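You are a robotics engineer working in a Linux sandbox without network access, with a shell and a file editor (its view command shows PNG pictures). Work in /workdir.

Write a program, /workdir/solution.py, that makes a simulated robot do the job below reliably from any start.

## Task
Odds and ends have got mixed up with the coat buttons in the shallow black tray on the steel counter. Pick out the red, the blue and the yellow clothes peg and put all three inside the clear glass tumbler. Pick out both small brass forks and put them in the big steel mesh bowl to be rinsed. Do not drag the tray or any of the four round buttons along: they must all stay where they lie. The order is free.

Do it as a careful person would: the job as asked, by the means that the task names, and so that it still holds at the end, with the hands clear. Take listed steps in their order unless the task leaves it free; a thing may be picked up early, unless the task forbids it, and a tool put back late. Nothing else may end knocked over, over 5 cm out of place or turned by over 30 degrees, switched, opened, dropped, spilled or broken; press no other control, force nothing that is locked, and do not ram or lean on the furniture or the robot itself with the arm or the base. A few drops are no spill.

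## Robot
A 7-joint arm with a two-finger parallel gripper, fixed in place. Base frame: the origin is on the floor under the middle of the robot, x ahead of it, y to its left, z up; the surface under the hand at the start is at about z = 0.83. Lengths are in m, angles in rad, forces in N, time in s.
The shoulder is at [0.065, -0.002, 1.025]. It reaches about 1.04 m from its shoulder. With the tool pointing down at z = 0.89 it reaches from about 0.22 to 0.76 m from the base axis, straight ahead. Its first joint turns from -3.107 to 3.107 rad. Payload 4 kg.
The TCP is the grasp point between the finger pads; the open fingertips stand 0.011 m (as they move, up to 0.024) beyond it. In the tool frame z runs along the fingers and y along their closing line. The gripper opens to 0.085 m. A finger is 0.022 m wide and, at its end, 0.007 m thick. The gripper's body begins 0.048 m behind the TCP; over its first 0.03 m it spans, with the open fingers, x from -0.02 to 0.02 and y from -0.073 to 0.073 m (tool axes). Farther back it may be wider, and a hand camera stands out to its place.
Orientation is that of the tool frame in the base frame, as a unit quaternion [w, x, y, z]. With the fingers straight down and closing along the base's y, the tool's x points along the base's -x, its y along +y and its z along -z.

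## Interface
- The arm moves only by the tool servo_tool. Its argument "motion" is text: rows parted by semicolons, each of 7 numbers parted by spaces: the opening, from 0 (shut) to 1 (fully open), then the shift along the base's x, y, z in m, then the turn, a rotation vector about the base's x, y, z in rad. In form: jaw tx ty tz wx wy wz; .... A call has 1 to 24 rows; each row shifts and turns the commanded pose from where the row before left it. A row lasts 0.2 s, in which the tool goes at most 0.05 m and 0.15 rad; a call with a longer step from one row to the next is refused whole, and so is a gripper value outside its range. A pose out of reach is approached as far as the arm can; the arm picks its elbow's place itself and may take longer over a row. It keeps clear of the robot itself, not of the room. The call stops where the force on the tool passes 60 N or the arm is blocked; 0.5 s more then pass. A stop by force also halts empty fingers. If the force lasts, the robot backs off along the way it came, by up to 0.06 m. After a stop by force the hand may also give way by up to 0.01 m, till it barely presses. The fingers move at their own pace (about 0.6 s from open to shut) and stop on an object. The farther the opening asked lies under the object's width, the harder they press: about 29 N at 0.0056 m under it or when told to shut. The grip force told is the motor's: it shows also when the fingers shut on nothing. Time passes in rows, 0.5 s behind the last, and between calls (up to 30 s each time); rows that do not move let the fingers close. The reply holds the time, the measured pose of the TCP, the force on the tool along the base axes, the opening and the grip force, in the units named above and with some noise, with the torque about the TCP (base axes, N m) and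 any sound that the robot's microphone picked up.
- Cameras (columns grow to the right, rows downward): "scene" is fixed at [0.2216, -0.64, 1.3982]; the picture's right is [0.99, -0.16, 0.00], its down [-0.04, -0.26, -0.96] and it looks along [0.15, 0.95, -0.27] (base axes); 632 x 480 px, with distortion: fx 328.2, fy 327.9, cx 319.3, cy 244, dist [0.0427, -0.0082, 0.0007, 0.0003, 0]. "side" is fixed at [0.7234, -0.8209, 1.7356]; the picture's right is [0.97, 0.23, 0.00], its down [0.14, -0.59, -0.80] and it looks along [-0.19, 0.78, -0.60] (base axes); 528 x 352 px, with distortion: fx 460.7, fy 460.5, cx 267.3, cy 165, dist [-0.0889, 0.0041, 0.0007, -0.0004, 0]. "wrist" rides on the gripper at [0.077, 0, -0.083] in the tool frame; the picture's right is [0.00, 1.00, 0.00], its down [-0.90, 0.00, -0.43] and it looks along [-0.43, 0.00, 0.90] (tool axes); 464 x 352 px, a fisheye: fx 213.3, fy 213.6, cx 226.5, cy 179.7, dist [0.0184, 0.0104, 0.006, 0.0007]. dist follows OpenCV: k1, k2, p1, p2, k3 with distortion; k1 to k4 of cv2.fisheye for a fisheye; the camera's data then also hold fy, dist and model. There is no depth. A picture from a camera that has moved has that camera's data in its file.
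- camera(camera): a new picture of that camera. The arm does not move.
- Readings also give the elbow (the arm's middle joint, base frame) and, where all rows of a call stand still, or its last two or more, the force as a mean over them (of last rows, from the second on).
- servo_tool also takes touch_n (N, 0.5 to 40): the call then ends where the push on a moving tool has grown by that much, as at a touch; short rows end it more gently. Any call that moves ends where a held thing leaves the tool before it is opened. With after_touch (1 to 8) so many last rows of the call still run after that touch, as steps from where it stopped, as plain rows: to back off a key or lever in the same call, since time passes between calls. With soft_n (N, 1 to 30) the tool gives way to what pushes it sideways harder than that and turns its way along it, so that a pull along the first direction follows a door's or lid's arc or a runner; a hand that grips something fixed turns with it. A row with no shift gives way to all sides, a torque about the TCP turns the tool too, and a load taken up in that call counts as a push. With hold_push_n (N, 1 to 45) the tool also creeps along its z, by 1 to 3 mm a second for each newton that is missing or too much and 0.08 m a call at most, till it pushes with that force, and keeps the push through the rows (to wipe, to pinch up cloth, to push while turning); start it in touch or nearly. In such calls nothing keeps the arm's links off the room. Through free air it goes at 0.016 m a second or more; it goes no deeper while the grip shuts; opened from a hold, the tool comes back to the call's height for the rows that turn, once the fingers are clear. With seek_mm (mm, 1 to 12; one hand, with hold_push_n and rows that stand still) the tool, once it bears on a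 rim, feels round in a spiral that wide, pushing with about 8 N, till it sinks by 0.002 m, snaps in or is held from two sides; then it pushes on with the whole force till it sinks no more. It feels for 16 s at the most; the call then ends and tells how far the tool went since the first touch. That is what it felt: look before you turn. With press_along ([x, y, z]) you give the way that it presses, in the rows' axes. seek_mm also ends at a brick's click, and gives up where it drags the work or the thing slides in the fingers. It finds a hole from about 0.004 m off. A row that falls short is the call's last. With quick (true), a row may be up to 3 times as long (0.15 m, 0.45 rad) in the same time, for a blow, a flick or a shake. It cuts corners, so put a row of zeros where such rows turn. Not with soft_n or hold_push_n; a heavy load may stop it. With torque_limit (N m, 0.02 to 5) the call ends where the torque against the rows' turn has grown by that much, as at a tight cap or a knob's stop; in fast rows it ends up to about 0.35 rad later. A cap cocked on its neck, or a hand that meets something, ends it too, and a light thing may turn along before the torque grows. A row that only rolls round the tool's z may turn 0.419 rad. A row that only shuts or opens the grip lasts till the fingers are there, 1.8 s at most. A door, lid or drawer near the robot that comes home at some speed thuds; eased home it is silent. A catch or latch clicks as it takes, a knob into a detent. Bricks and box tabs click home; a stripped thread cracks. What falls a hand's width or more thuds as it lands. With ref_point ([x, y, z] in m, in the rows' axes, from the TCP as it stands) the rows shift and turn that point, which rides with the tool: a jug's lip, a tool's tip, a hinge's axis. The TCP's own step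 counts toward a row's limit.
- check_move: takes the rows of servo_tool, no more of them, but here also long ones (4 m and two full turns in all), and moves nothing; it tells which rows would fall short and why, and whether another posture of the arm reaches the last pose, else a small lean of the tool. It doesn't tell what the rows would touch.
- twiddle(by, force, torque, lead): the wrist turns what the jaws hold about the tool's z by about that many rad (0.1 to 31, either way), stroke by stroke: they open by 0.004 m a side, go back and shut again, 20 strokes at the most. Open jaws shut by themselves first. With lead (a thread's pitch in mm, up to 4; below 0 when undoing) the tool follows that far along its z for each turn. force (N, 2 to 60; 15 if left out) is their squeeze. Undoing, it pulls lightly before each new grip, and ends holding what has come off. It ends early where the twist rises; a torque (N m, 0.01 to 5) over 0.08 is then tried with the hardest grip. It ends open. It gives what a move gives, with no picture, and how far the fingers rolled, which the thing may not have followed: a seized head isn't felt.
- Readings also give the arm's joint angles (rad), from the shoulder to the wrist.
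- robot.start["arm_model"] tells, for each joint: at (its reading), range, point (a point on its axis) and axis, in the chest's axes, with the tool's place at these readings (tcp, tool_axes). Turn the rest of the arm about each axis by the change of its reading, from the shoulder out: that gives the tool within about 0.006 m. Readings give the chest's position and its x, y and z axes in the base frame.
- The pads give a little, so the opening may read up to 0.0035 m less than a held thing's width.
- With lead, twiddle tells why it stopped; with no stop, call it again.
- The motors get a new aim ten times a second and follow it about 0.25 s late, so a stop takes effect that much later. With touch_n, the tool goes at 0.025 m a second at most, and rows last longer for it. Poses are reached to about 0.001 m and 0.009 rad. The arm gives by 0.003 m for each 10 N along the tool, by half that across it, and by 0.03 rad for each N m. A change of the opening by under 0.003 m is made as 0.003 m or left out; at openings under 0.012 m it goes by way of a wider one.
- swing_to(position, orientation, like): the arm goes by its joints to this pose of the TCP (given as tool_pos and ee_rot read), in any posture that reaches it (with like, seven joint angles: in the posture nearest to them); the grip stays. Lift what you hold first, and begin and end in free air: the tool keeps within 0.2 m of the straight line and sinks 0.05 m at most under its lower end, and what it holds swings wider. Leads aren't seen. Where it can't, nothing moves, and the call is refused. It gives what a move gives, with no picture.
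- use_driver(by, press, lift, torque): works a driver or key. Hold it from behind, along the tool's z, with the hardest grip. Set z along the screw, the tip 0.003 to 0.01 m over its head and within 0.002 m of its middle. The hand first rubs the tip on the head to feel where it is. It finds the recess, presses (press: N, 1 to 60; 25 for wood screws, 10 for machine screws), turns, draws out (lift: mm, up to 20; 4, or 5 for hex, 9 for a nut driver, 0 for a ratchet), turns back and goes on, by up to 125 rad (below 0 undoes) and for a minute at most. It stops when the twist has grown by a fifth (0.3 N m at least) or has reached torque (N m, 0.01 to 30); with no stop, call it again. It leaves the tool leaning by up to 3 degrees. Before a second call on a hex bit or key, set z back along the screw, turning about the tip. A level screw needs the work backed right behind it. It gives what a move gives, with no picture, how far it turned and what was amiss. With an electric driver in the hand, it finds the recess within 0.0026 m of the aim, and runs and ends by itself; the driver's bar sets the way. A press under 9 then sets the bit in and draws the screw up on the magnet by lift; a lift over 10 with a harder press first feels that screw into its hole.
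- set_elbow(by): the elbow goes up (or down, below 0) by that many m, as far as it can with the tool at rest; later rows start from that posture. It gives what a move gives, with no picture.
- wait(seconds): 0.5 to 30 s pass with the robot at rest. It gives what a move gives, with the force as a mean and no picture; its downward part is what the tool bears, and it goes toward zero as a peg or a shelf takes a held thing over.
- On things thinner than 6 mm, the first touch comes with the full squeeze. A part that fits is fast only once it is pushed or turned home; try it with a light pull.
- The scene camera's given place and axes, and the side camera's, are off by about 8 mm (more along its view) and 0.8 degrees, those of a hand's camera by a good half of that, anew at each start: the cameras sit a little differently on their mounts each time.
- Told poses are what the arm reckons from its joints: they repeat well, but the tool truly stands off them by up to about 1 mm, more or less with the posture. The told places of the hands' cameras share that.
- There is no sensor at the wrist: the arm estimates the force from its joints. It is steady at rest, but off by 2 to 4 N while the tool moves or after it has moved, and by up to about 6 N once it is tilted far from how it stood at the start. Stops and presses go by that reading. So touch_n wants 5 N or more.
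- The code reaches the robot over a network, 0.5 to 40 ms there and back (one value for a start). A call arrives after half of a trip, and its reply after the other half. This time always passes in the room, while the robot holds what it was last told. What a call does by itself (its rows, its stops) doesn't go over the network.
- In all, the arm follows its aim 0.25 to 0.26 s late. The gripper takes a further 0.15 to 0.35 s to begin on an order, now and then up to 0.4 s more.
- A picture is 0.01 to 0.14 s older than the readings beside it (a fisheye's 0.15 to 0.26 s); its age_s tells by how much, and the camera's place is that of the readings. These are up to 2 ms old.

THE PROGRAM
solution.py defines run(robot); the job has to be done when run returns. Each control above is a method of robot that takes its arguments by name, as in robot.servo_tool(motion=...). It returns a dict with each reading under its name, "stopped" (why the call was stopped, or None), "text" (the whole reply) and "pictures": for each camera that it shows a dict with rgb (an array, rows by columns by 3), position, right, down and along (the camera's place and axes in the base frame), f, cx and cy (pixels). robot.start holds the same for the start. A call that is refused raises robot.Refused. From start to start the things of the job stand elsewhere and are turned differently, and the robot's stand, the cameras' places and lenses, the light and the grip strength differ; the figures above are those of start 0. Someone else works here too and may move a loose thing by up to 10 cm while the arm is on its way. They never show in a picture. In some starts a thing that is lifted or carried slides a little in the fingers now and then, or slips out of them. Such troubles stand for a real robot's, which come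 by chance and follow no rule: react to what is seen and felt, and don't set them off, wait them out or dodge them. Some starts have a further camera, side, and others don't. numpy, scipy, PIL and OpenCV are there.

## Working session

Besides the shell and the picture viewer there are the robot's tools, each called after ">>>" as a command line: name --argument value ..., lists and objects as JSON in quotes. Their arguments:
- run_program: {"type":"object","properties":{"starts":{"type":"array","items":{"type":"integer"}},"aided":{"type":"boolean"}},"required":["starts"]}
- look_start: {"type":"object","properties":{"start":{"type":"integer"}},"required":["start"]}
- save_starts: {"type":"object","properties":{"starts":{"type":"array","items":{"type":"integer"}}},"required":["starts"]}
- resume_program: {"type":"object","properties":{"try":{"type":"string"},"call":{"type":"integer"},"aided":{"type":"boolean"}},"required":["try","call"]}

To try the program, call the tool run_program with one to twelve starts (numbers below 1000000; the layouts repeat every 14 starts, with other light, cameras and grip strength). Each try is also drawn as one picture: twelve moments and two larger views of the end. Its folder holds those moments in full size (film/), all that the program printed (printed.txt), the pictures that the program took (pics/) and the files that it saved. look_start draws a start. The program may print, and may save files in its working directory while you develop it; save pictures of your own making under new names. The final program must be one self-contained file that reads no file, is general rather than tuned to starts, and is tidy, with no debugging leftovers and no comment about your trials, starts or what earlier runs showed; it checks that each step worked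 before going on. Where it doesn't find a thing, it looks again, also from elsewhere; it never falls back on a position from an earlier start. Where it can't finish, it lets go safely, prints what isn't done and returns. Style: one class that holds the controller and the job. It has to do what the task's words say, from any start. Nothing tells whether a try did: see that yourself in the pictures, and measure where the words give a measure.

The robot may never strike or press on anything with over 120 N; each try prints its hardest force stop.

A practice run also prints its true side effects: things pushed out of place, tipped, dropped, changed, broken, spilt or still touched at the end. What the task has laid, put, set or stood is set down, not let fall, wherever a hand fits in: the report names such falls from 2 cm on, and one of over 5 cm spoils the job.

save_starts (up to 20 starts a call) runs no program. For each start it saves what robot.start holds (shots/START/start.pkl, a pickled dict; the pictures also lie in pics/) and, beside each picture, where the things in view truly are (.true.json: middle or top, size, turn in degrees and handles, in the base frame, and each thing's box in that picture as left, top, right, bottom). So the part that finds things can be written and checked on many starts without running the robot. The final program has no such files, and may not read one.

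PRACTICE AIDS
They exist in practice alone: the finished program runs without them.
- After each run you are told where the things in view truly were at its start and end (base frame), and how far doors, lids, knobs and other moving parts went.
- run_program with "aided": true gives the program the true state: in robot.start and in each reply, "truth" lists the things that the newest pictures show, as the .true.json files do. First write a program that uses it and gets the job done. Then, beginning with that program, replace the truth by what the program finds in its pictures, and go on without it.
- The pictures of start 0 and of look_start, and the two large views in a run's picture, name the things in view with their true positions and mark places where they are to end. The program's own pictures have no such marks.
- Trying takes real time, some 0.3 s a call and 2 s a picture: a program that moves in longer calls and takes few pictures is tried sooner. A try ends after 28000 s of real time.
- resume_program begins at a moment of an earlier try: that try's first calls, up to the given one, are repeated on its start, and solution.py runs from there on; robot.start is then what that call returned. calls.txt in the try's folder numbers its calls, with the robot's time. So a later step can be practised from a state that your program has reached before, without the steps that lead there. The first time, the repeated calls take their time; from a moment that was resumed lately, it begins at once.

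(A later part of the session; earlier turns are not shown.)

```bash
cd /workdir && cat dev/p2_control.py | head -520
```

```text
# ---------------------------------------------------------------- the controller and the job

class Sorter:
    """Moves the arm among the things it has seen, and does the job with it."""

    def __init__(self, robot):
        self.robot = robot
        self.troubles = (Setback, robot.Refused)
        self.reading = robot.start
        self.opening = self.parted = FULL_OPENING
        self.mount = np.zeros(6)
        self.counter = COUNTER_Z
        self.floor_errors = [0.0]
        self.tray = self.bowl = self.glass = None
        self.surveyed = False
        self.lying, self.in_bowl, self.in_glass = [], [], {}
        self.laid_spots, self.misses = [], []
        self.held = self.held_ends = None
        self.attempts = Counter()

    # ---- sensing

    def frame(self):
        """Measured place and axes of the tool."""
        quaternion = np.roll(self.reading["ee_rot"], -1)
        return np.array(self.reading["tool_pos"]), Rotation.from_quat(quaternion).as_matrix()

    def pose(self):
        place, axes = self.frame()
        lean = np.cross(axes[:, 2], UP) / np.sinc(np.arccos(np.clip(-axes[2, 2], -1, 1)) / np.pi)
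        return Pose(place, azimuth(spin(-lean) @ axes[:, 0]), lean)

    def pose_at(self, z):
        """The present pose, at another height."""
        pose = self.pose()
        return pose._replace(place=at_height(pose.place, z))

    def note(self, reading):
        """Takes in a reply, and notices if the held thing is gone."""
        self.reading = reading
        if self.held and (reading["gripper_width"] < 0.002 or "left the tool" in (reading["stopped"] or "")):
            self.held = None
            raise Setback("it slipped out of the fingers")

    def look(self):
        """A view from the hand camera, with the fingers marked as unseen."""
        view = remounted(develop(self.robot.camera(camera="wrist")["pictures"]["wrist"]), self.mount)
        place, axes = self.frame()
        for block in hand_blocks(self.reading["gripper_width"])[:7]:
            corners = project(view, block.reshape(-1, 3) @ axes.T + place)
            cv2.fillConvexPoly(view["seen"], cv2.convexHull(corners.astype(np.int32)), 0)
        return view

    # ---- what is in the way

    def relief(self, points, skip, berth):
        """The height at each of the points that the hand has to stay above."""
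        along, across = in_frame(self.tray, points)
        beyond = outside(self.tray, points)
        height = np.full(len(points), CLUTTER)
        if self.glass is not None:
            for place, reach in ((self.tray.place, 0.2), (self.glass, 0.09), (self.bowl, 0.17)):
                depth, side = in_frame(self.tray, place)
                height[(np.abs(across - side) < reach) & (along < depth + reach)] = 0
        if skip is not None and outside(self.tray, skip.place) > 0:
            height[gap(points, skip.place) < 0.11] = 0
        height[beyond < 0.006] = TRAY_RIM + 0.003
        height[beyond < -TRAY_WALL - berth] = TRAY_FLOOR
        height[along > TRAY_HALF[0] + 0.025] = SHELVES
        if self.bowl is not None:
            radius = gap(points, self.bowl)
            wall = np.interp(radius, *zip(*BOWL_WALL))
            height = np.where(radius < BOWL_RADIUS + 0.006, wall, height)
        if self.glass is not None:
            height[gap(points, self.glass) < GLASS_RADIUS + 0.008] = GLASS_RIM + 0.003
        height += self.counter
        for thing in self.lying + self.in_bowl:
            if thing is not skip:
                under = outside(thing, points) < berth
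                height[under] = np.maximum(height[under], floor_under(thing) + THICKNESS[thing.kind] + 0.001)
        return height

    def clearance(self, pose, points, skip=None, berth=BERTH):
        """How far points in tool axes stay above everything but skip, at this pose."""
        points = points @ axes_of(pose).T + pose.place
        return (points[:, 2] - self.relief(points, skip, berth)).min()

    def clear(self, poses, opening, skip=None, berth=BERTH):
        """Those of the poses at which the hand can open so far, and shut, without touching."""
        points = np.concatenate([hand_points(opening), hand_points(0.0)])
        return [pose for pose in poses if self.clearance(pose, points, skip, berth) >= 0]

    # ---- moving

    def rows(self, poses):
        """The rows of a motion from where the tool stands through the poses."""
        place, axes = self.frame()
        rows = []
        for pose in poses:
            row = [self.opening / FULL_OPENING, *(pose.place - place), *spin_vector(axes_of(pose) @ axes.T)]
            rows.append(" ".join(f"{value:.5f}" for value in row))
            place, axes = pose.place, axes_of(pose)
        return rows

    def servo(self, poses, **guards):
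        """Runs through the poses, one a row, and comes to rest; gives the reason if it is stopped."""
        rows = self.rows(poses + poses[-1:])
        for first in range(0, len(rows), 24):
            self.note(self.robot.servo_tool(motion=";".join(rows[first:first + 24]), **guards))
            if self.reading["stopped"]:
                return self.reading["stopped"]
        return None

    def move(self, poses):
        stopped = self.servo(poses)
        if stopped:
            raise Setback(f"the move was stopped: {stopped}")
        if np.linalg.norm(self.pose().place - poses[-1].place) > 0.01:
            raise Setback("the move fell short")

    def rise(self, by):
        self.move(line(self.pose(), raised(self.pose(), by), 0.015))

    def lower(self, goal, past=0.0):
        """Goes down to goal, or creeps so far past it, unless it touches; gives the height left."""
        start = self.pose()
        goal = goal._replace(heading=start.heading + wrap(goal.heading - start.heading))
        near = raised(goal, min(0.005, start.place[2] - goal.place[2]))
        self.servo(line(start, near, 0.02) + line(near, raised(goal, -past), 0.0012), touch_n=TOUCH)
        return self.pose().place[2] - goal.place[2]

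    def feel_for(self, goal):
        """Lowers till it touches near goal. The force is only estimated, so an early touch has to come twice."""
        left = self.lower(goal, 0.01)
        if left > 0.001:
            self.rise(0.003)
            left = self.lower(goal, 0.01)
        return left

    def grip(self, opening):
        self.opening = opening
        self.note(self.robot.servo_tool(motion=f"{opening / FULL_OPENING:.5f} 0 0 0 0 0 0"))

    def release(self):
        """Parts the fingers and lifts them clear."""
        self.held = None
        self.grip(max(self.opening, self.parted))
        if self.pose().place[2] < self.counter + 0.2:
            self.rise(HOVER)

    def within_reach(self, poses):
        rows = self.rows(poses[::-len(poses) // 24][::-1])
        return "would fall short" not in self.robot.check_move(motion=";".join(rows))["text"]

    def route(self, goal, hover):
        """Poses up, across and down to hover above goal, if the arm can go on from there to goal."""
        start = self.pose()
        points = hand_points(max(self.opening, self.reading["gripper_width"]))
        if self.held:
            points = np.concatenate([points, np.linspace(*self.held_ends, 8)])
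        short = wrap(goal.heading - start.heading)
        for turn in (short, short - np.copysign(2 * np.pi, short))[:1 + (abs(short) > 1)]:
            end = raised(goal, hover)._replace(heading=start.heading + turn)
            lacks = [(pose.place[2], HEADROOM - self.clearance(pose, points)) for pose in line(start, end, 0.015)]
            cruise = max([z + lack for z, lack in lacks if lack > 0], default=0)
            up, over = (raised(pose, max(cruise - pose.place[2], 0)) for pose in (start, end))
            poses = leg(start, up, 0.03) + leg(up, over) + leg(over, end, 0.02)
            poses = poses[:-1] or [end]
            if cruise < self.counter + HIGHEST and self.within_reach(poses + line(end, raised(end, -hover))):
                return poses
        return None

    def approach(self, goals, hover=0.0):
        """Goes to hover above the first of the goals that is within reach, and gives it."""
        for afresh in (False, True):
            if afresh and goals:
                self.swing_over(self.tray.place)
            for goal in goals[:20]:
                poses = self.route(goal, hover)
                if poses:
                    self.move(poses)
                    return goal
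        raise Setback("there is no clear way within reach")

    def swing_over(self, place):
        """Brings the hand high over place with the arm in its plain posture."""
        way = azimuth(place)
        pose = pose_with(CAMERA_PLACE, at_height(place, self.counter + 0.44) - 0.05 * ahead(way), way, CAMERA_PITCH)
        start = self.pose()
        if start.place[2] < pose.place[2] - 0.02:
            up = raised(start, max(self.counter + 0.2 - start.place[2], 0))
            inward = Pose(at_height((start.place + pose.place) / 2, pose.place[2]), start.heading, start.lean / 3)
            self.servo(line(start, up, 0.02) + line(up, inward, 0.02))
            if self.pose().place[2] < self.counter + CLUTTER + FINGER_TIP:
                raise Setback("the hand could not be raised")
        quaternion = np.roll(Rotation.from_matrix(axes_of(pose)).as_quat(), 1)
        self.note(self.robot.swing_to(position=pose.place.tolist(), orientation=quaternion.tolist(),
                                      like=[float(way), *PLAIN_POSTURE]))
        self.move([self.pose()])

    def look_from(self, place, height, turn=0.0, tilt=CAMERA_PITCH):
        """A view with the camera at a height over place; turn counts from the tray's heading."""
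        if not self.held:
            self.opening = FULL_OPENING
        poses = [pose_with(CAMERA_PLACE, at_height(place, self.counter + height + more),
                           self.tray.heading + turn + aside, tilt + lean)
                 for more in (0, 0.04, 0.08) for lean in (0, 0.25) for aside in (0, -0.5, 0.5)]
        self.approach(self.clear(poses, self.opening))
        return self.look()

    # ---- finding things

    def near_tray(self, along, across):
        return self.tray.place + along * ahead(self.tray.heading) + across * left_of(self.tray.heading)

    def survey(self):
        """Finds the tray, calibrates the hand camera over it, and finds the bowl and the tumbler."""
        self.mount, self.counter = np.zeros(6), COUNTER_Z
        self.find_tray()
        views = [self.look_from(self.near_tray(along, across), height, turn, tilt)
                 for along, across, height, turn, tilt in TRAY_VIEWS]
        self.mount, self.counter = calibrate(views, self.tray, self.counter)
        views = [remounted(view, self.mount) for view in views]
        self.tray = fit_tray(views, self.tray.place, self.counter)[0]
        self.find_vessels(views)
        self.surveyed = True

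    def find_tray(self):
        fixed = [develop(picture) for name, picture in self.robot.start["pictures"].items() if name != "wrist"]
        around = [0.55 * ahead(way) for way in (0, -0.7, 0.7, -1.4, 1.4)]
        for place in tray_candidates(fixed, self.counter)[:1] + around:
            try:
                self.swing_over(place)
            except self.robot.Refused:
                continue
            view = self.look()
            for centre in [place] + tray_candidates([view], self.counter):
                tray, quality = fit_tray([view], centre, self.counter)
                if quality > 0.25:
                    self.tray = tray
                    return
        raise Setback("the tray was not found")

    def find_vessels(self, views):
        """Looks on both sides of the tray for the bowl and the tumbler, and then into each of them."""
        places = square_grid(self.tray.place, 0.5, 0.004)
        along, across = in_frame(self.tray, places)
        beside = (outside(self.tray, places) > 0.015) & (along > -0.2) & (along < 0.15)
        for depth, height in ((-0.05, 0.35), (0.04, 0.31), (-0.12, 0.31)):
            views += [self.look_from(self.near_tray(depth, side), height, tilt=0.3) for side in (0.22, -0.2)]
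            bowls = find_round(views[-2:], bowl_support, places, self.counter, 2, beside & (np.abs(across) < 0.44))
            if any(self.inspect_bowl(place) for place, score in bowls if score > 0.15):
                free = beside & (np.abs(across) < 0.37) & (gap(places, self.bowl) > BOWL_RADIUS)
                glasses = find_round(views, glass_support, places, self.counter, 2, free)
                if any(self.inspect_glass(place) for place, score in glasses if score > 0.7 * glasses[0][1]):
                    return
        raise Setback("the bowl and the tumbler were not both found")

    def sight(self, view, support, place, within):
        """Where the view best shows the bowl or the tumbler within a distance of place, and how well."""
        places = square_grid(place, within, 0.003)
        return find_round([view], support, places, self.counter, 1, gap(places, place) <= within)[0]

    def still_at(self, view, support, place):
        """The place of the bowl or the tumbler, unless the view shows that it has left place."""
        (found, score), (_, best) = (self.sight(view, support, place, within) for within in (0.01, 0.12))
        return found if score > max(0.12, 0.75 * best) and gap(found, place) < 0.014 else None

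    def look_into(self, support, place, height, turn, tilt):
        """The place of a vessel near place and a view from straight above it, if there is one."""
        for _ in range(4):
            view = self.look_from(place, height, turn + 0.6 * wrap(azimuth(place) - self.tray.heading), tilt)
            found, score = self.sight(view, support, place, 0.125)
            if gap(found, place) < 0.012 and score > 0.21:
                return found, view
            if gap(found, place) < 0.012 or score < 0.15:
                break
            place = found
        return None, None

    def inspect_glass(self, place, turn=0.0):
        """Notes where the tumbler is and what it holds; tells whether it was found near place."""
        found, view = self.look_into(glass_support, place, 0.29, turn, 0.15)
        if view:
            self.glass = found
            self.in_glass.update((kind, points) for kind, points in pegs_within(view, found).items()
                                 if not self.held or kind != self.held.kind)
        return bool(view)

    def inspect_bowl(self, place, turn=0.0):
        """Notes where the bowl is and what it holds; tells whether it was found near place."""
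        found, view = self.look_into(bowl_support, place, 0.31, turn, 0.3)
        if view:
            self.bowl = found
            forks = find_things(view, "brass", found, 0.14, self.counter + BOWL_FLOOR, 0.7)
            if not self.held:
                self.in_bowl = [fork for fork in forks if gap(fork.place, found) < 0.11]
        return bool(view)

    def check_glass(self, turn=0.0):
        if not self.inspect_glass(self.glass, turn):
            self.surveyed = False
            raise Setback("the tumbler is not where it was")

    def check_bowl(self, turn=0.0):
        if not self.inspect_bowl(self.bowl, turn):
            self.surveyed = False
            raise Setback("the bowl is not where it was")

    def inspect_tray(self, turn=0.0):
        """Notes what lies in the tray."""
        view = self.look_from(self.near_tray(-0.03, 0), 0.32, turn)
        tray, quality = fit_tray([view], self.tray.place, self.counter)
        if quality > 0.25 and gap(tray.place, self.tray.place) > 0.01:
            self.tray = tray
        floor = self.counter + TRAY_FLOOR
        things = [thing for kind in KINDS for thing in find_things(view, kind, self.tray.place, 0.24, floor)
                  if outside(self.tray, thing.place) < 0]
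        buttons = find_buttons(view, self.tray, self.counter, things)
        hidden = [old for old in self.lying
                  if old.kind == "button" and all(gap(old.place, new.place) > 0.025 for new in buttons)]
        self.lying = things + (buttons + hidden)[:BUTTONS]
        _, shoulder, swivel = self.reading["joint angles"][:3]
        if shoulder < 0 or abs(swivel) > 0.8:
            self.swing_over(self.tray.place)

    def strays_near(self, place, kinds):
        """Things of the kinds that a view from above place shows on the counter."""
        try:
            view = self.look_from(place, 0.31, wrap(azimuth(place) - self.tray.heading), 0.3)
        except Setback:
            return []
        things = [thing for kind in kinds for thing in find_things(view, kind, place, 0.26, self.counter, 0.85)]
        return [thing for thing in things if outside(self.tray, thing.place) > 0
                and gap(thing.place, self.glass) > GLASS_RADIUS and gap(thing.place, self.bowl) > 0.11]

    def find_stray(self, kinds):
        """A thing of one of the kinds that lies near the tray, on whose place several views agree."""
        earlier = []
        for along, across in SEARCH_VIEWS:
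            things = self.strays_near(self.near_tray(along, across), kinds)
            for thing, other in product(things, earlier):
                if other.kind == thing.kind and gap(other.place, thing.place) < 0.015:
                    return min(self.strays_near(thing.place, [thing.kind]), default=thing,
                               key=lambda stray: gap(stray.place, thing.place))
            earlier += things
        return None

    # ---- picking and placing

    def misses_near(self, place, reach=0.025):
        return sum(gap(place, miss) < reach for miss in self.misses)

    def top_grasps(self, thing):
        """For each way of holding the hand its best clear grasp from above; the best of these first."""
        holds, leans = (STICK_HOLDS, STICK_LEANS) if thing.width < FLAT_WIDTH else (PEG_HOLDS, PEG_LEANS)
        holds = [(cost + MISS_COST * self.misses_near(thing.place + along * ahead(thing.heading)), along, width)
                 for cost, along, width in holds if abs(along) < thing.length / 2]
        flips = [(0.1 * abs(wrap(thing.heading + flip - azimuth(thing.place))), flip) for flip in (0, np.pi)]
        options = sorted(product(holds, leans, ROOMS, flips), key=lambda option: sum(choice[0] for choice in option))
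        grasps = {}
        for (_, along, width), (_, tilt, roll), (_, play, berth), (_, flip) in options:
            along -= 0.5 * PAD_HALF * np.sign(tilt)
            place = at_height(thing.place + along * ahead(thing.heading), floor_under(thing) + 0.001)
            pose = rolled(pinch_at(place, thing.heading + flip, tilt * np.cos(flip)), place, roll, width + play)
            if (tilt, roll, flip) not in grasps and self.clear([pose], width + play, thing, berth):
                grasps[tilt, roll, flip] = Grasp(pose, width + play)
        return list(grasps.values())

    def nose_grasps(self, peg):
        """Grasps with the hand tilted, so that the peg sticks out from the fingertips."""
        bite = at_height(peg.place + (BITE - PEG_LENGTH / 2) * ahead(peg.heading), floor_under(peg) + 0.001)
        if abs(wrap(peg.heading - azimuth(peg.place))) > np.pi / 2 or self.misses_near(bite) > 1:
            return []
        poses = [pinch_at(bite, peg.heading, tilt) for tilt in NOSE_TILTS]
        return [Grasp(pose, NOSE_OPENING) for pose in self.clear(poses, NOSE_OPENING, peg)]

    def forget(self, thing):
        self.lying = [other for other in self.lying if other is not thing]
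        self.in_bowl = [other for other in self.in_bowl if other is not thing]

    def hover_over(self, thing, planner):
        """Follows the thing till it is seen to lie under the fingers; gives it and its grasp."""
        self.opening = NOSE_OPENING
        for _ in range(5):
            grasps = planner(thing)
            goal = self.approach([grasp.pose for grasp in grasps], HOVER)
            grasp = next(grasp for grasp in grasps if grasp.pose is goal)
            seen = find_things(self.look(), thing.kind, thing.place, 0.17, floor_under(thing), 0.85)
            if not seen:
                raise Setback("it is not where it was")
            before, thing = thing, min(seen, key=lambda other: gap(other.place, thing.place))
            self.forget(before)
            self.lying = [other for other in self.lying if gap(other.place, thing.place) > 0.005] + [thing]
            turn = wrap(thing.heading - before.heading)
            askew = abs(np.sin(turn) if thing.kind == "brass" else turn)
            if gap(thing.place, before.place) < 0.005 and askew < 0.1:
                return thing, grasp._replace(pose=carried(goal, before, thing))
        raise Setback("it does not lie still")

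    def close_on(self, grasp):
        """Shuts the fingers just above the floor; tells whether they hold something.

        Upright they feel for the floor; leaning they go by what they have felt before.
        """
        self.opening = self.parted = grasp.opening
        error, upright = np.median(self.floor_errors), not grasp.pose.lean.any()
        goal = raised(grasp.pose, error + 0.001)
        left = self.feel_for(goal) if upright else self.lower(goal)
        touched = bool(self.reading["stopped"])
        if touched or upright:
            self.rise(0.0015)
        if left > 0.002:
            return False
        self.grip(0.0)
        holding = 0.002 < self.reading["gripper_width"] < self.parted - 0.002
        if holding and touched and upright:
            self.floor_errors.append(error + left + 0.0025)
        return holding

    def pick(self, thing, planner):
        """Takes the thing by one of the grasps that planner gives for it, and lifts it."""
        thing, grasp = self.hover_over(thing, planner)
        if not self.close_on(grasp):
            self.misses.append(grasp.pose.place + FINGER_TIP * axes_of(grasp.pose)[:, 2])
            raise Setback("the fingers did not get hold of it")
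        place, axes = self.frame()
        self.held, self.held_ends = thing, (ends_of(thing) - place) @ axes
        self.forget(thing)
        self.rise(HOVER)

    def level_pose(self, middle, heading):
        """The pose that lays the held thing level with its middle there, the hand at the heading."""
        first, last = self.held_ends
        tilt = np.arctan((last - first)[2] / (last - first)[0])
        tilt = tilt if abs(tilt) > 0.2 else 0.0
        place = pose_with((first + last) / 2, middle, heading, tilt).place
        pose = pinch_at(middle + (0.0015 - THICKNESS[self.held.kind] / 2) * UP, heading, tilt)
        return pose._replace(place=at_height(place, pose.place[2]))

    def set_down(self, goal):
        if self.feel_for(goal) > 0.025:
            raise Setback("it met something on the way down")
        self.rise(0.0015)
        self.release()

    def lay_in_tray(self):
        """Sets the held thing down where the tray is free; a peg so that its nose can be got at."""
        z = self.counter + TRAY_FLOOR + THICKNESS[self.held.kind] / 2
        here, options = self.pose().place, []
        for turn, along, across in product((0, -0.4, 0.4, -0.8, 0.8, -1.5), range(-10, 11, 2), range(-8, 9, 2)):
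            laid = self.held._replace(place=at_height(self.near_tray(along / 100, across / 100), z),
                                      heading=self.tray.heading + turn)
            body = np.linspace(*ends_of(laid), 8)
            room = min([outside(other, body).min() for other in self.lying]
                       + [-outside(self.tray, body).max() - TRAY_WALL, 0.04])
            if room > PEG_TAILS / 2 + 0.004:
                tilts = len(self.nose_grasps(laid)) if laid.kind in PEGS else 0
                cost = 0.01 * abs(turn + 0.4) + 0.05 * gap(laid.place, here) - room - 0.03 * tilts
                options.append((cost, laid))
        spots = [laid for _, laid in sorted(options, key=lambda option: option[0])] + [self.held]
        flip = np.pi * (self.held_ends[1, 0] < self.held_ends[0, 0])
        goals = [self.level_pose(laid.place, laid.heading + flip) for laid in spots]
        self.set_down(self.approach(self.clear(goals, self.parted), HOVER))

    def bowl_fork(self, fork):
        """Takes a fork and lays it on the floor of the bowl."""
        self.pick(fork, self.top_grasps)
        for _ in range(4):
            way = self.pose().heading
            middle = at_height(self.bowl, self.counter + BOWL_FLOOR + FORK_THICK / 2)
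            goals = [self.level_pose(middle + side * left_of(way + turn) - 0.005 * ahead(way + turn), way + turn)
                     for turn in (0, 0.5, -0.5, 1, -1, 1.5, -1.5) for side in (0.025, -0.025, 0.04, -0.04, 0)]
            goal = self.approach(self.clear(goals, self.parted), BOWL_RIM + 0.02)
            if self.still_at(self.look(), bowl_support, self.bowl) is not None:
                self.move(line(self.pose(), self.pose_at(goal.place[2] + 0.03)))
                self.set_down(goal)
                self.laid_spots.append(goal.place - self.bowl)
                self.check_bowl()
                return
            self.check_bowl()
        raise Setback("the bowl does not stand still")

    def free_side(self, heading):
        """For the hand at the heading: how crowded the tumbler's best spot is for the tails, and the shift to it."""
        taken = np.concatenate([np.zeros((0, 3)), *self.in_glass.values()])
        way, aside = heading, np.zeros(3)
        if self.held.width < FLAT_WIDTH:
            way, aside = heading + np.pi / 2, (PEG_TAILS - PEG_THICK) / 2 * ahead(heading)
        spots = [Thing("tails", shift * ahead(way), way, PEG_THICK, PEG_TAILS)
                 for shift in np.linspace(-0.011, 0.011, 5)]
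        crowding = [np.exp(-np.maximum(outside(spot, taken), 0) / 0.003).sum() for spot in spots]
        return min(crowding), spots[np.argmin(crowding)].place - aside

    def drop_poses(self):
        """Poses that hold the peg upright in the tumbler's mouth, the fingertips just over the rim."""
        nose, tails = self.held_ends
        tilt = np.arctan2(*(tails - nose)[[2, 0]]) - UPRIGHT
        foot = at_height(self.glass, self.counter + GLASS_RIM - (0.035 if self.in_glass else 0.05))
        options = []
        for rank, heading in enumerate(azimuth(self.glass) + DROP_TURNS):
            pose = pose_with(tails, foot, heading, tilt)
            tips = pinch_at(at_height(self.glass, self.counter + GLASS_RIM + 0.004), heading, tilt)
            cost = self.free_side(heading)[0] + 1.5 * rank
            options.append((cost, raised(pose, max(0, tips.place[2] - pose.place[2]))))
        return [pose for _, pose in sorted(options, key=lambda option: option[0])]

    def check_peg(self, view):
        """Makes sure that a peg that lay flat sticks out of the fingers as it did when it was taken."""
        if self.held.width < FLAT_WIDTH:
            return
        place, axes = self.frame()
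        nose, tails = self.held_ends * [1, 0, 1] @ axes.T + place
        way = (tails - nose) / self.held.length
        lengths = [seen_length(view, self.held.kind, nose, way, axes[:, 1], slack) for slack in (0, 9)]
        if all(abs(length - self.held.length - 0.001) > 0.007 for length in lengths):
            raise Setback("the peg has slid in the fingers")
```

```bash
cd /workdir && sed -n 520,640p dev/p2_control.py; cat dev/trailer.py
```

```text
    def enter_glass(self):
        """Lowers the held peg into the tumbler; tells whether it is seen to hang in it."""
        goal = self.approach(self.clear(self.drop_poses(), self.parted), 0.065)
        view = self.look()
        self.check_peg(view)
        found = self.still_at(view, glass_support, self.glass)
        if found is None:
            return False
        left = self.lower(goal._replace(place=goal.place + found - self.glass + self.free_side(goal.heading)[1]))
        if left < 0.01 and self.still_at(self.look(), glass_support, found) is not None:
            return True
        self.rise(0.065 - left)
        return False

    def glass_peg(self, peg):
        """Takes a peg and lets it into the tumbler, or first lays it so that its nose can be taken."""
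        if not any(self.route(grasp.pose, HOVER) for grasp in self.nose_grasps(peg)):
            self.pick(peg, self.top_grasps)
            self.lay_in_tray()
            return
        self.pick(peg, self.nose_grasps)
        self.check_peg(self.look())
        for _ in range(4):
            if self.enter_glass():
                self.release()
                self.check_glass()
                return
            self.check_glass()
        raise Setback("the peg could not be let into the tumbler")

    def lay_below(self):
        self.set_down(self.pose_at(self.counter + FINGER_TIP))

    def let_go(self):
        """Empties the hand without letting anything fall."""
        for way in [self.lay_in_tray] * 3 + [self.lay_below] * 3:
            with suppress(*self.troubles):
                return way() if self.held else self.release()

    # ---- the job

    def missing(self):
        """The kinds of the things that have not been seen where they belong."""
        return [kind for kind in PEGS if kind not in self.in_glass] + ["brass"] * (FORKS - len(self.in_bowl))

    def fallen_forks(self):
        """The forks that lie in the bowl without having been set down there."""
        def off_spot(fork):
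            return min((outside(fork, self.bowl + spot) for spot in self.laid_spots), default=0)

        return sorted(self.in_bowl, key=off_spot)[len(self.laid_spots):]

    def worth_trying(self, kind):
        return kind in KINDS and self.attempts[kind] < MOST_ATTEMPTS

    def next_thing(self):
        """A thing that is still to be put away; for a missing one it looks again from elsewhere."""
        earlier = self.lying

        def rank(thing):
            """What keeps failing or lies awkwardly comes last; what has just fallen lies on top."""
            return (self.attempts[thing.kind] // 4, self.misses_near(thing.place, thing.length / 2) // 2,
                    thing.kind in PEGS and not self.nose_grasps(thing),
                    any(gap(thing.place, other.place) < 0.005 for other in earlier))

        for turn in (0.0, 0.9, -0.9):
            self.inspect_tray(turn)
            if sum(thing.kind == "brass" for thing in self.lying + self.in_bowl) < FORKS:
                self.check_bowl(turn)
            wanted = [thing for thing in self.fallen_forks() + self.lying if self.worth_trying(thing.kind)]
            if wanted:
                return min(wanted, key=rank)
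            self.check_bowl(turn)
            self.check_glass(turn)
            kinds = [kind for kind in KINDS if kind in self.missing() and self.worth_trying(kind)]
            stray = self.find_stray(kinds) if kinds else None
            if stray or not kinds:
                return stray
        return None

    def work(self):
        for _ in range(MOST_STEPS):
            try:
                if not self.surveyed:
                    self.survey()
                thing = self.next_thing()
                if thing is None:
                    break
                self.attempts[thing.kind] += 1
                if thing.kind == "brass":
                    self.bowl_fork(thing)
                else:
                    self.in_glass.pop(thing.kind, None)
                    self.glass_peg(thing)
            except self.troubles as trouble:
                print(f"Setback: {trouble}"[:70])
                self.let_go()
                if self.held:
                    break
        self.report()

    def report(self):
        left = ["a fork is not in the bowl" if kind == "brass" else f"the {kind} peg is not in the tumbler"
                for kind in self.missing()]
        left += ["a fork fell into the bowl and was not set down"] * len(self.fallen_forks())
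        print(f"Not done: {'; '.join(left)}." if left else "Done.")


def run(robot):
    Sorter(robot).work()


# ======== development trailer
import functools as _ft, pickle as _pk, traceback as _tb, time as _time
_log = None; _depth = [0]; _views = []; _truth = {}; _S = [None]
def _short(v):
    if isinstance(v, Pose): return 'P(%s %.0f %.0f)' % (_short(v.place), np.degrees(v.heading), np.degrees(-v.lean @ left_of(v.heading)))
    if isinstance(v, Grasp): return 'G(%s roll%.0f o%.0f)' % (_short(v.pose), np.degrees(v.pose.lean @ ahead(v.pose.heading)), v.opening * 1e3)
    if isinstance(v, Thing): return '%s(%s %.0f L%.0f W%.0f)' % (v.kind, _short(v.place), np.degrees(v.heading), v.length * 1e3, v.width * 1e3)
    if isinstance(v, np.ndarray): return '[' + ' '.join('%.4f' % a for a in v.ravel()) + ']' if v.size < 9 else 'arr'
    if isinstance(v, dict): return 'view%s' % v.get('n', '') if 'rgb' in v else str({k: len(p) for k, p in v.items()})
    if isinstance(v, (list, tuple)): return '(' + ', '.join(_short(a) for a in v[:(1 if isinstance(v[0] if v else 0, Pose) else 4)]) + (' ..%d' % len(v) if len(v) > 4 else '') + ')'
    if isinstance(v, (float, np.floating)): return '%.4f' % v
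    if callable(v): return getattr(v, '__name__', 'f')
    if isinstance(v, Sorter): return ''
    return str(v)
def _w(t): _log.write('  ' * _depth[0] + t + '\n'); _log.flush()
def _wrap(f, head=False):
    @_ft.wraps(f)
    def g(*a, **k):
        if head: _w('> %s %s' % (f.__name__, ' '.join(_short(x) for x in a))); _depth[0] += 1
        try: r = f(*a, **k)
        except Exception as e:
            if head: _depth[0] -= 1
            _w('! %s: %r' % (f.__name__, e)); raise
        if head: _depth[0] -= 1
        if not head: _w('%s %s -> %s' % (f.__name__, ' '.join(_short(x) for x in a if isinstance(x, (str, dict)) or callable(x)), _short(r)))
        elif r is not None: _w('< %s' % _short(r))
        return r
    return g
class _Robot:
    def __init__(s, r): s._r = r; s.start = r.start; s.Refused = r.Refused; s.n = 0
    def __getattr__(s, name):
        def call(**k):
            s.n += 1
            r = getattr(s._r, name)(**k)
            if name == 'check_move':
                'short' in r['text'] and _w('#%d check %s' % (s.n, r['text'][r['text'].find('('):][:70]))
            elif name != 'camera':
                extra = [l for l in r['text'].split('\n') if l.split(':')[0] not in ('t', 'tool_pos', 'ee_rot', 'wrist_force', 'wrist_torque', 'gripper_width', 'grip_force', 'joint angles', 'elbow', 'chest position', 'chest axes', "joints allow a turn about the tool's z of")]
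                _w('#%d %s%s t%.1f %s F%s w%.4f g%.0f q%s %s' % (s.n, name[:5], k.get('motion', '').count(';') + 1, r['t'], r['tool_pos'], np.round(r['wrist_force'], 1).tolist(), r['gripper_width'], r['grip_force'], np.round(r['joint angles'], 1).tolist(), ' '.join(e.replace('the force on the tool changed by as much as was asked', 'TOUCH').split('; the commanded')[0] for e in extra if not e.startswith('mean force'))[:200]))
            else:
                s.truth = r.get('truth', [])
                for t in s.truth:
                    if any(x in t['name'] for x in ('peg', 'fruit fork', 'tumbler', 'bowl', 'button')) and 'one arm' not in t['name']:
                        key = t['name'], tuple(t['centre']), t.get('tilt')
                        if key not in _truth:
                            _truth[key] = 1; _w('   T %s %s yaw %s tilt %s' % (t['name'], t['centre'], t.get('yaw'), t.get('tilt')))
            return r
        return call
_look = Sorter.look
def look(self):
    v = _look(self); v['n'] = self.robot.n
    _views.append(dict(n=self.robot.n, view=dict(v, rgb=(np.clip(v['rgb'], 0, 1) * 255).astype(np.uint8)), frame=self.frame(), width=self.reading['gripper_width'], held=self.held and (self.held.kind, self.held_ends), truth=self.robot.truth, glass=self.glass, bowl=self.bowl, tray=tuple(self.tray or ()), counter=self.counter, stack=[f.name for f in _tb.extract_stack() if f.name != 'g'][-5:-1]))
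    _w('#%d look' % self.robot.n)
    return v
Sorter.look = look
for _n, _f in list(vars(Sorter).items()):
    if callable(_f) and _n not in ('__init__', 'frame', 'pose', 'look', 'note', 'missing', 'misses_near', 'report', 'pose_at', 'worth_trying', 'forget', 'fallen_forks', 'free_side', 'level_pose', 'sight', 'peg_has_slid', 'look_into', 'check_glass', 'check_bowl', 'next_thing', 'relief', 'clearance', 'clear', 'servo', 'gripping', 'rows', 'within_reach', 'move', 'rise', 'grip', 'route', 'near_tray', 'upright_grasps', 'nose_grasps', 'drop_poses', 'look_from', 'work') and not _n.endswith(('_poses', '_grasps')):
        setattr(Sorter, _n, _wrap(_f, True))
for _n in ('tray_candidates', 'fit_tray', 'calibrate', 'find_things', 'find_round', 'pegs_within', 'seen_length'):
    if _n in globals(): globals()[_n] = _wrap(globals()[_n])
_run = run
def run(robot):
    global _log
    _log = open('debug.txt', 'w'); t0 = _time.process_time()
    try: _run(_Robot(robot))
    except Exception: _w(_tb.format_exc()); print(_tb.format_exc()[-400:])
    _w('cpu %.0f' % (_time.process_time() - t0))
    _pk.dump(_views, open('views.pkl', 'wb'))
```

```bash
cd /workdir && cat dev/p1_vision.py | head -330
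```

```text
"""Sort the clothes pegs into the glass tumbler and the brass forks into the mesh bowl.

The tray is found in the fixed cameras' pictures; everything else is measured with the
hand camera, whose mount is calibrated on the coat buttons. A peg is longer than the
tumbler is wide, so it is taken by its nose with the hand tilted and let in upright.
"""
from collections import Counter, namedtuple
from contextlib import suppress
from functools import cache
from itertools import product

import cv2
import numpy as np
from scipy.optimize import least_squares
from scipy.spatial.transform import Rotation

UP = np.array([0.0, 0.0, 1.0])

# Sizes of the things, in m. Heights count from the counter.
COUNTER_Z = 0.83
TRAY_HALF = np.array([0.16, 0.12])
TRAY_FLOOR, TRAY_RIM, TRAY_WALL = 0.004, 0.025, 0.01
BOWL_RADIUS, BOWL_FLOOR, BOWL_RIM = 0.152, 0.005, 0.126
BOWL_WALL = [(0.075, BOWL_FLOOR), (0.135, 0.08), (0.14, BOWL_RIM + 0.004)]
GLASS_RADIUS, GLASS_FOOT_RADIUS, GLASS_RIM = 0.0305, 0.0255, 0.11
PEG_LENGTH, PEG_TAILS, PEG_THICK = 0.072, 0.026, 0.011
# A peg that looks narrower than this stands on one arm.
FLAT_WIDTH = 0.02
FORK_THICK = 0.004
BUTTON_RADIUS, BUTTON_THICK, BUTTON_SEEN = 0.015, 0.006, 0.005
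THICKNESS = {"red": PEG_THICK, "blue": PEG_THICK, "yellow": PEG_THICK, "brass": FORK_THICK, "button": BUTTON_THICK}
# Heights allowed for the unmeasured things around the work, and behind the tray.
CLUTTER, SHELVES = 0.16, 0.7

# Colours: lowest and highest hue in degrees, least saturation, least chroma.
COLOURS = {
    "red": (-16, 12, 0.36, 0.10),
    "blue": (200, 228, 0.33, 0.11),
    "yellow": (45, 64, 0.42, 0.12),
    "brass": (28, 46, 0.22, 0.08),
    "green": (105, 160, 0.22, 0.07),
}
PEGS = ("blue", "yellow", "red")
KINDS = ("brass",) + PEGS
FORKS, BUTTONS = 2, 4

# The hand, in tool axes.
FINGER_TIP = 0.024
PAD_HALF, FINGER_THICK = 0.011, 0.0075
FULL_OPENING = 0.085
CAMERA_PLACE = np.array([0.077, 0.0, -0.083])
CAMERA_PITCH = np.radians(25)

# How the hand works.
HEADROOM, HOVER, HIGHEST = 0.02, 0.05, 0.42
TOUCH = 7.0
# What a hold costs more for each grasp that has missed near it.
MISS_COST = 3
BERTH = 0.002
# Choices for a grasp from above, each with its cost first. A stick is a fork, or a peg that stands on one arm.
# Holds: the place along the thing, and its width there.
STICK_HOLDS = [(20 * abs(place), place, PEG_THICK) for place in np.linspace(-0.05, 0.05, 11)]
PEG_HOLDS = [(0, -0.018, 0.017), (0.2, -0.027, 0.014), (1, -0.034, 0.011), (1, -0.012, 0.019),
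             (4, -0.003, 0.021), (5, 0.007, 0.023)]
# Leans of the hand: along the thing and across it.
STICK_LEANS = [(0, 0, 0), (2, -0.35, 0), (2, 0.35, 0)]
PEG_LEANS = [(0, 0, 0), (2, -0.35, 0), (3, -0.6, 0), (3.5, 0, 0.2), (3.5, 0, -0.2)]
# Rooms: the play between the open fingers, and the berth given to other things.
ROOMS = [(0, 0.009, 0.005), (1, 0.009, BERTH), (2, 0.005, 0.001), (10, 0.004, -0.002)]
NOSE_OPENING, BITE = 0.028, 0.014
NOSE_TILTS = np.radians([50, 42, 34])
UPRIGHT = np.radians(84)
DROP_TURNS = np.radians([135, -135, 120, -120, 150, -150, 105, -105, 90, -90, 165, -165, 70, -70, 45, -45])
PLAIN_POSTURE = [0.1, 0.0, 1.6, 0.0, 1.1, 0.0]
MOST_STEPS, MOST_ATTEMPTS = 30, 10
# Views for the calibration: along and across the tray, height, turn, tilt.
TRAY_VIEWS = [(-0.04, 0.0, 0.33, 0.0, 0.44), (0.02, -0.05, 0.26, -1.2, 0.1),
              (-0.09, -0.02, 0.25, 0.35, 0.78), (0.0, 0.06, 0.29, 1.05, 0.17)]
# Places to look from for a thing that has fallen: along and across the tray.
SEARCH_VIEWS = [(-0.1, -0.18), (0.0, -0.24), (0.06, -0.12), (-0.1, 0.0), (0.06, 0.05), (-0.04, 0.16), (0.03, 0.26)]

# A pose of the tool: pointing down with its camera side to the heading, then turned
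# by the level rotation vector lean.
Pose = namedtuple("Pose", "place heading lean")
# A small thing lying about. For a peg that lies flat the heading runs from the nose to the tails;
# for a stick it points away from the robot, and the near end counts as the nose.
Thing = namedtuple("Thing", "kind place heading length width")
# A way to take a thing: the tool's pose and the opening to come with.
Grasp = namedtuple("Grasp", "pose opening")


class Setback(Exception):
    """A step did not work; the job looks afresh and tries again."""


# ---------------------------------------------------------------- geometry

def wrap(angle):
    return (angle + np.pi) % (2 * np.pi) - np.pi


def ahead(heading):
    return np.array([np.cos(heading), np.sin(heading), 0.0])


def left_of(heading):
    return ahead(heading + np.pi / 2)


def at_height(places, z):
    flat = np.asarray(places, float)[..., :2]
    return np.concatenate([flat, np.full_like(flat[..., :1], z)], -1)


def gap(a, b):
    """Horizontal distance between places."""
    return np.linalg.norm(np.asarray(a)[..., :2] - np.asarray(b)[..., :2], axis=-1)


def azimuth(place):
    return np.arctan2(place[1], place[0])


def in_frame(thing, points):
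    """Coordinates of points along a thing and across it, from its middle."""
    return (points - thing.place) @ ahead(thing.heading), (points - thing.place) @ left_of(thing.heading)


def outside(thing, points):
    """How far points lie outside a thing's outline; negative within it."""
    along, across = in_frame(thing, points)
    if thing.kind == "button":
        return np.hypot(along, across) - BUTTON_RADIUS
    return np.maximum(np.abs(along) - thing.length / 2, np.abs(across) - thing.width / 2)


def spin(vector):
    return cv2.Rodrigues(np.asarray(vector, float))[0]


def spin_vector(matrix):
    return Rotation.from_matrix(matrix).as_rotvec()


def axes_of(pose):
    return spin(pose.lean) @ np.column_stack([ahead(pose.heading), -left_of(pose.heading), -UP])


def pose_with(point, place, heading, tilt):
    """The pose that has a point of the hand at place, its fingers tilted towards the heading."""
    pose = Pose(place, heading, -tilt * left_of(heading))
    return pose._replace(place=place - axes_of(pose) @ point)


def pinch_at(place, heading, tilt):
    """The pose that has the lowest edge of the shut fingertips at place."""
    return pose_with([-PAD_HALF * np.sign(tilt), 0, FINGER_TIP], place, heading, tilt)


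def rolled(pose, place, roll, opening):
    """The pose leant sideways about place, and lifted so that its lower finger stays above that."""
    turn = spin(roll * ahead(pose.heading))
    lift = (opening / 2 + FINGER_THICK) * abs(np.sin(roll))
    return Pose(place + turn @ (pose.place - place) + lift * UP, pose.heading, pose.lean + roll * ahead(pose.heading))


def carried(pose, before, after):
    """The pose that goes along with a thing through a small shift and turn."""
    turn = wrap(2 * (after.heading - before.heading)) / 2
    swing = spin(turn * UP)
    return Pose(after.place + swing @ (pose.place - before.place), pose.heading + turn, swing @ pose.lean)


def raised(pose, by):
    return pose._replace(place=pose.place + by * UP)


def line(start, end, stride=0.04):
    """The poses of a straight move, one for each row."""
    turn = np.hypot(end.heading - start.heading, np.linalg.norm(end.lean - start.lean))
    count = int(max(np.linalg.norm(end.place - start.place) / stride, turn / 0.11)) + 1
    return [Pose(*(a + (b - a) * share for a, b in zip(start, end))) for share in np.arange(1, count + 1) / count]


def leg(start, end, stride=0.04):
    """A straight move with a pause at its end, so that no corner is cut; nothing if there is no way to go."""
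    return [] if all(np.allclose(a, b, atol=1e-4) for a, b in zip(start, end)) else line(start, end, stride) + [end]


def ends_of(thing):
    """The two ends of a thing; of a peg the nose comes first."""
    return thing.place + np.outer([-0.5, 0.5], ahead(thing.heading)) * thing.length


def floor_under(thing):
    return thing.place[2] - THICKNESS[thing.kind] / 2


def square_grid(centre, half, step):
    """Points of a level grid, as rows by columns by 3; columns run along x."""
    ticks = np.arange(-round(half / step), round(half / step) + 1) * step
    x, y = np.meshgrid(ticks, ticks)
    return np.stack([x, y, np.zeros_like(x)], -1) + centre


def finger_reach(opening):
    """How far the fingertips stand beyond the TCP; they swing back as they open."""
    link = 0.057
    return FINGER_TIP - link + np.sqrt(link ** 2 - (opening / 2 - 0.005) ** 2)


def hand_blocks(opening):
    """The hand as blocks in tool axes, each given by its eight corners."""
    def block(x, front_y, front_z, back_y, back_z):
        return np.array([[(a, b, z) for a in x for b in y]
                         for y, z in ((front_y, front_z), (back_y, back_z))])

    half, tip = opening / 2, finger_reach(opening)
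    pad, backing, knuckle = (half, half + FINGER_THICK), (half, half + 0.0135), 0.064 + 0.11 * opening
    finger = [block((-PAD_HALF, PAD_HALF), pad, tip, pad, tip - 0.039),
              block((-0.008, 0.008), backing, tip - 0.008, backing, tip - 0.044),
              block((-0.02, 0.02), (half, half + 0.033), tip - 0.041, (0.005, knuckle), -0.07)]
    body = [block((-0.02, 0.02), (-knuckle, knuckle), -0.07, (-0.04, 0.04), -0.108),
            block((-0.055, -0.02), (-0.02, 0.02), -0.087, (-0.02, 0.02), -0.124),
            block((0.04, 0.1), (-0.016, 0.016), -0.086, (-0.016, 0.016), -0.125),
            block((0.03, 0.083), (-0.048, 0.048), -0.146, (-0.048, 0.048), -0.173),
            block((-0.037, 0.037), (-0.037, 0.037), -0.108, (-0.046, 0.046), -0.33)]
    return finger + [b * [1, -1, 1] for b in finger] + body


@cache
def hand_points(opening):
    """Points that fill the hand's blocks, in tool axes."""
    def fill(a, b, count):
        return np.concatenate([a + (b - a) * k for k in np.linspace(0, 1, count)])

    points = []
    for block in hand_blocks(opening):
        edges = fill(block[:1], block[1:], 8)
        points.append(fill(fill(edges[:, 0], edges[:, 1], 3), fill(edges[:, 2], edges[:, 3], 3), 4))
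    return np.concatenate(points)


# ---------------------------------------------------------------- pictures

def develop(picture):
    """A picture with its colour cast taken out, and what is needed to measure in it."""
    rgb = picture["rgb"].astype(np.float32) / 255
    pixels = rgb[(rgb.max(-1) < 0.92) & (rgb.min(-1) > 0.2)]
    gain = np.ones(3, np.float32)
    for spread in (0.3, 0.2, 0.12):
        greys = pixels[np.ptp(pixels * gain, axis=1) < spread * pixels.max(1)]
        if len(greys) > 500:
            gain = 1 / np.median(greys / greys.mean(1, keepdims=True), axis=0)
    view = dict(picture, rgb=rgb * gain, seen=np.ones(rgb.shape[:2], np.uint8),
                position=np.array(picture["position"], float),
                axes=np.column_stack([picture["right"], picture["down"], picture["along"]]))
    if view.get("model") == "fisheye":
        rows, columns = np.indices(rgb.shape[:2])
        view["seen"][np.hypot(columns - view["cx"], rows - view["cy"]) > 1.07 * view["f"]] = 0
    return view


def remounted(view, mount):
    """The view with its camera shifted and turned by mount, in the camera's own axes."""
    return dict(view, position=view["position"] + view["axes"] @ mount[:3],
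                axes=view["axes"] @ spin(mount[3:]))


def project(view, points):
    """Pixels of points in the base frame; those behind the camera land far outside."""
    x, y, z = np.moveaxis((points - view["position"]) @ view["axes"], -1, 0)
    k = view.get("dist", np.zeros(5))
    if view.get("model") == "fisheye":
        radius = np.hypot(x, y) + 1e-9
        angle = np.minimum(np.arctan2(radius, z), 1.7)
        scale = angle * np.polyval([k[3], k[2], k[1], k[0], 1], angle ** 2) / radius
        u, v = x * scale, y * scale
    else:
        depth = np.maximum(z, 0.5 * np.hypot(x, y) + 1e-6)
        x, y = x / depth, y / depth
        r2 = x * x + y * y
        scale = np.polyval([k[4], k[1], k[0], 1], r2)
        u = x * scale + 2 * k[2] * x * y + k[3] * (r2 + 2 * x * x)
        v = y * scale + 2 * k[3] * x * y + k[2] * (r2 + 2 * y * y)
    return np.stack([view["f"] * u + view["cx"], view.get("fy", view["f"]) * v + view["cy"]], -1)


def sample(image, pixels):
    """Image values at pixels, which come as rows by columns by 2."""
    return cv2.remap(image, pixels.astype(np.float32), None, cv2.INTER_LINEAR)


def rectify(view, points):
    """Colours at a grid of points, and which of the points the view shows."""
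    pixels = project(view, points)
    return sample(view["rgb"], pixels), sample(view["seen"], pixels) > 0


def coloured(rgb, colour, strictness=1.0, slack=0):
    """Mask of the pixels that have one of COLOURS, give or take slack degrees of hue."""
    low, high, saturation, chroma = COLOURS[colour]
    h, s, v = np.moveaxis(cv2.cvtColor(rgb, cv2.COLOR_RGB2HSV), -1, 0)
    in_range = (h - low + slack) % 360 < high - low + 2 * slack
    return in_range & (s > saturation * strictness) & (s * v > chroma * strictness)


def disc(radius):
    return cv2.getStructuringElement(cv2.MORPH_ELLIPSE, (2 * radius + 1,) * 2)


def blobs(mask, join, least):
    """Masks of the patches in mask with at least so many pixels, bridging small gaps."""
    count, labels = cv2.connectedComponents(cv2.dilate(mask.astype(np.uint8), disc(join)))
    sizes = np.bincount(labels[mask], minlength=count)
    return [mask & (labels == label) for label in range(1, count) if sizes[label] >= least]


def peaks(score, apart, count):
    """Indices of the highest local maxima of a score map, best first."""
    tops = np.argwhere(score >= cv2.dilate(score, disc(apart)))
    return [tuple(top) for top in tops[np.argsort(-score[tuple(tops.T)])[:count]]]


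def climb(score, start, step, least):
    """Pattern search for the maximum of score, which takes an array of candidates."""
    best, step = np.array(start, float), np.array(step, float)
    moves = np.stack(np.meshgrid(*[np.arange(-2, 3)] * len(best)), -1).reshape(-1, len(best))
    while True:
        candidates = best + moves * step
```

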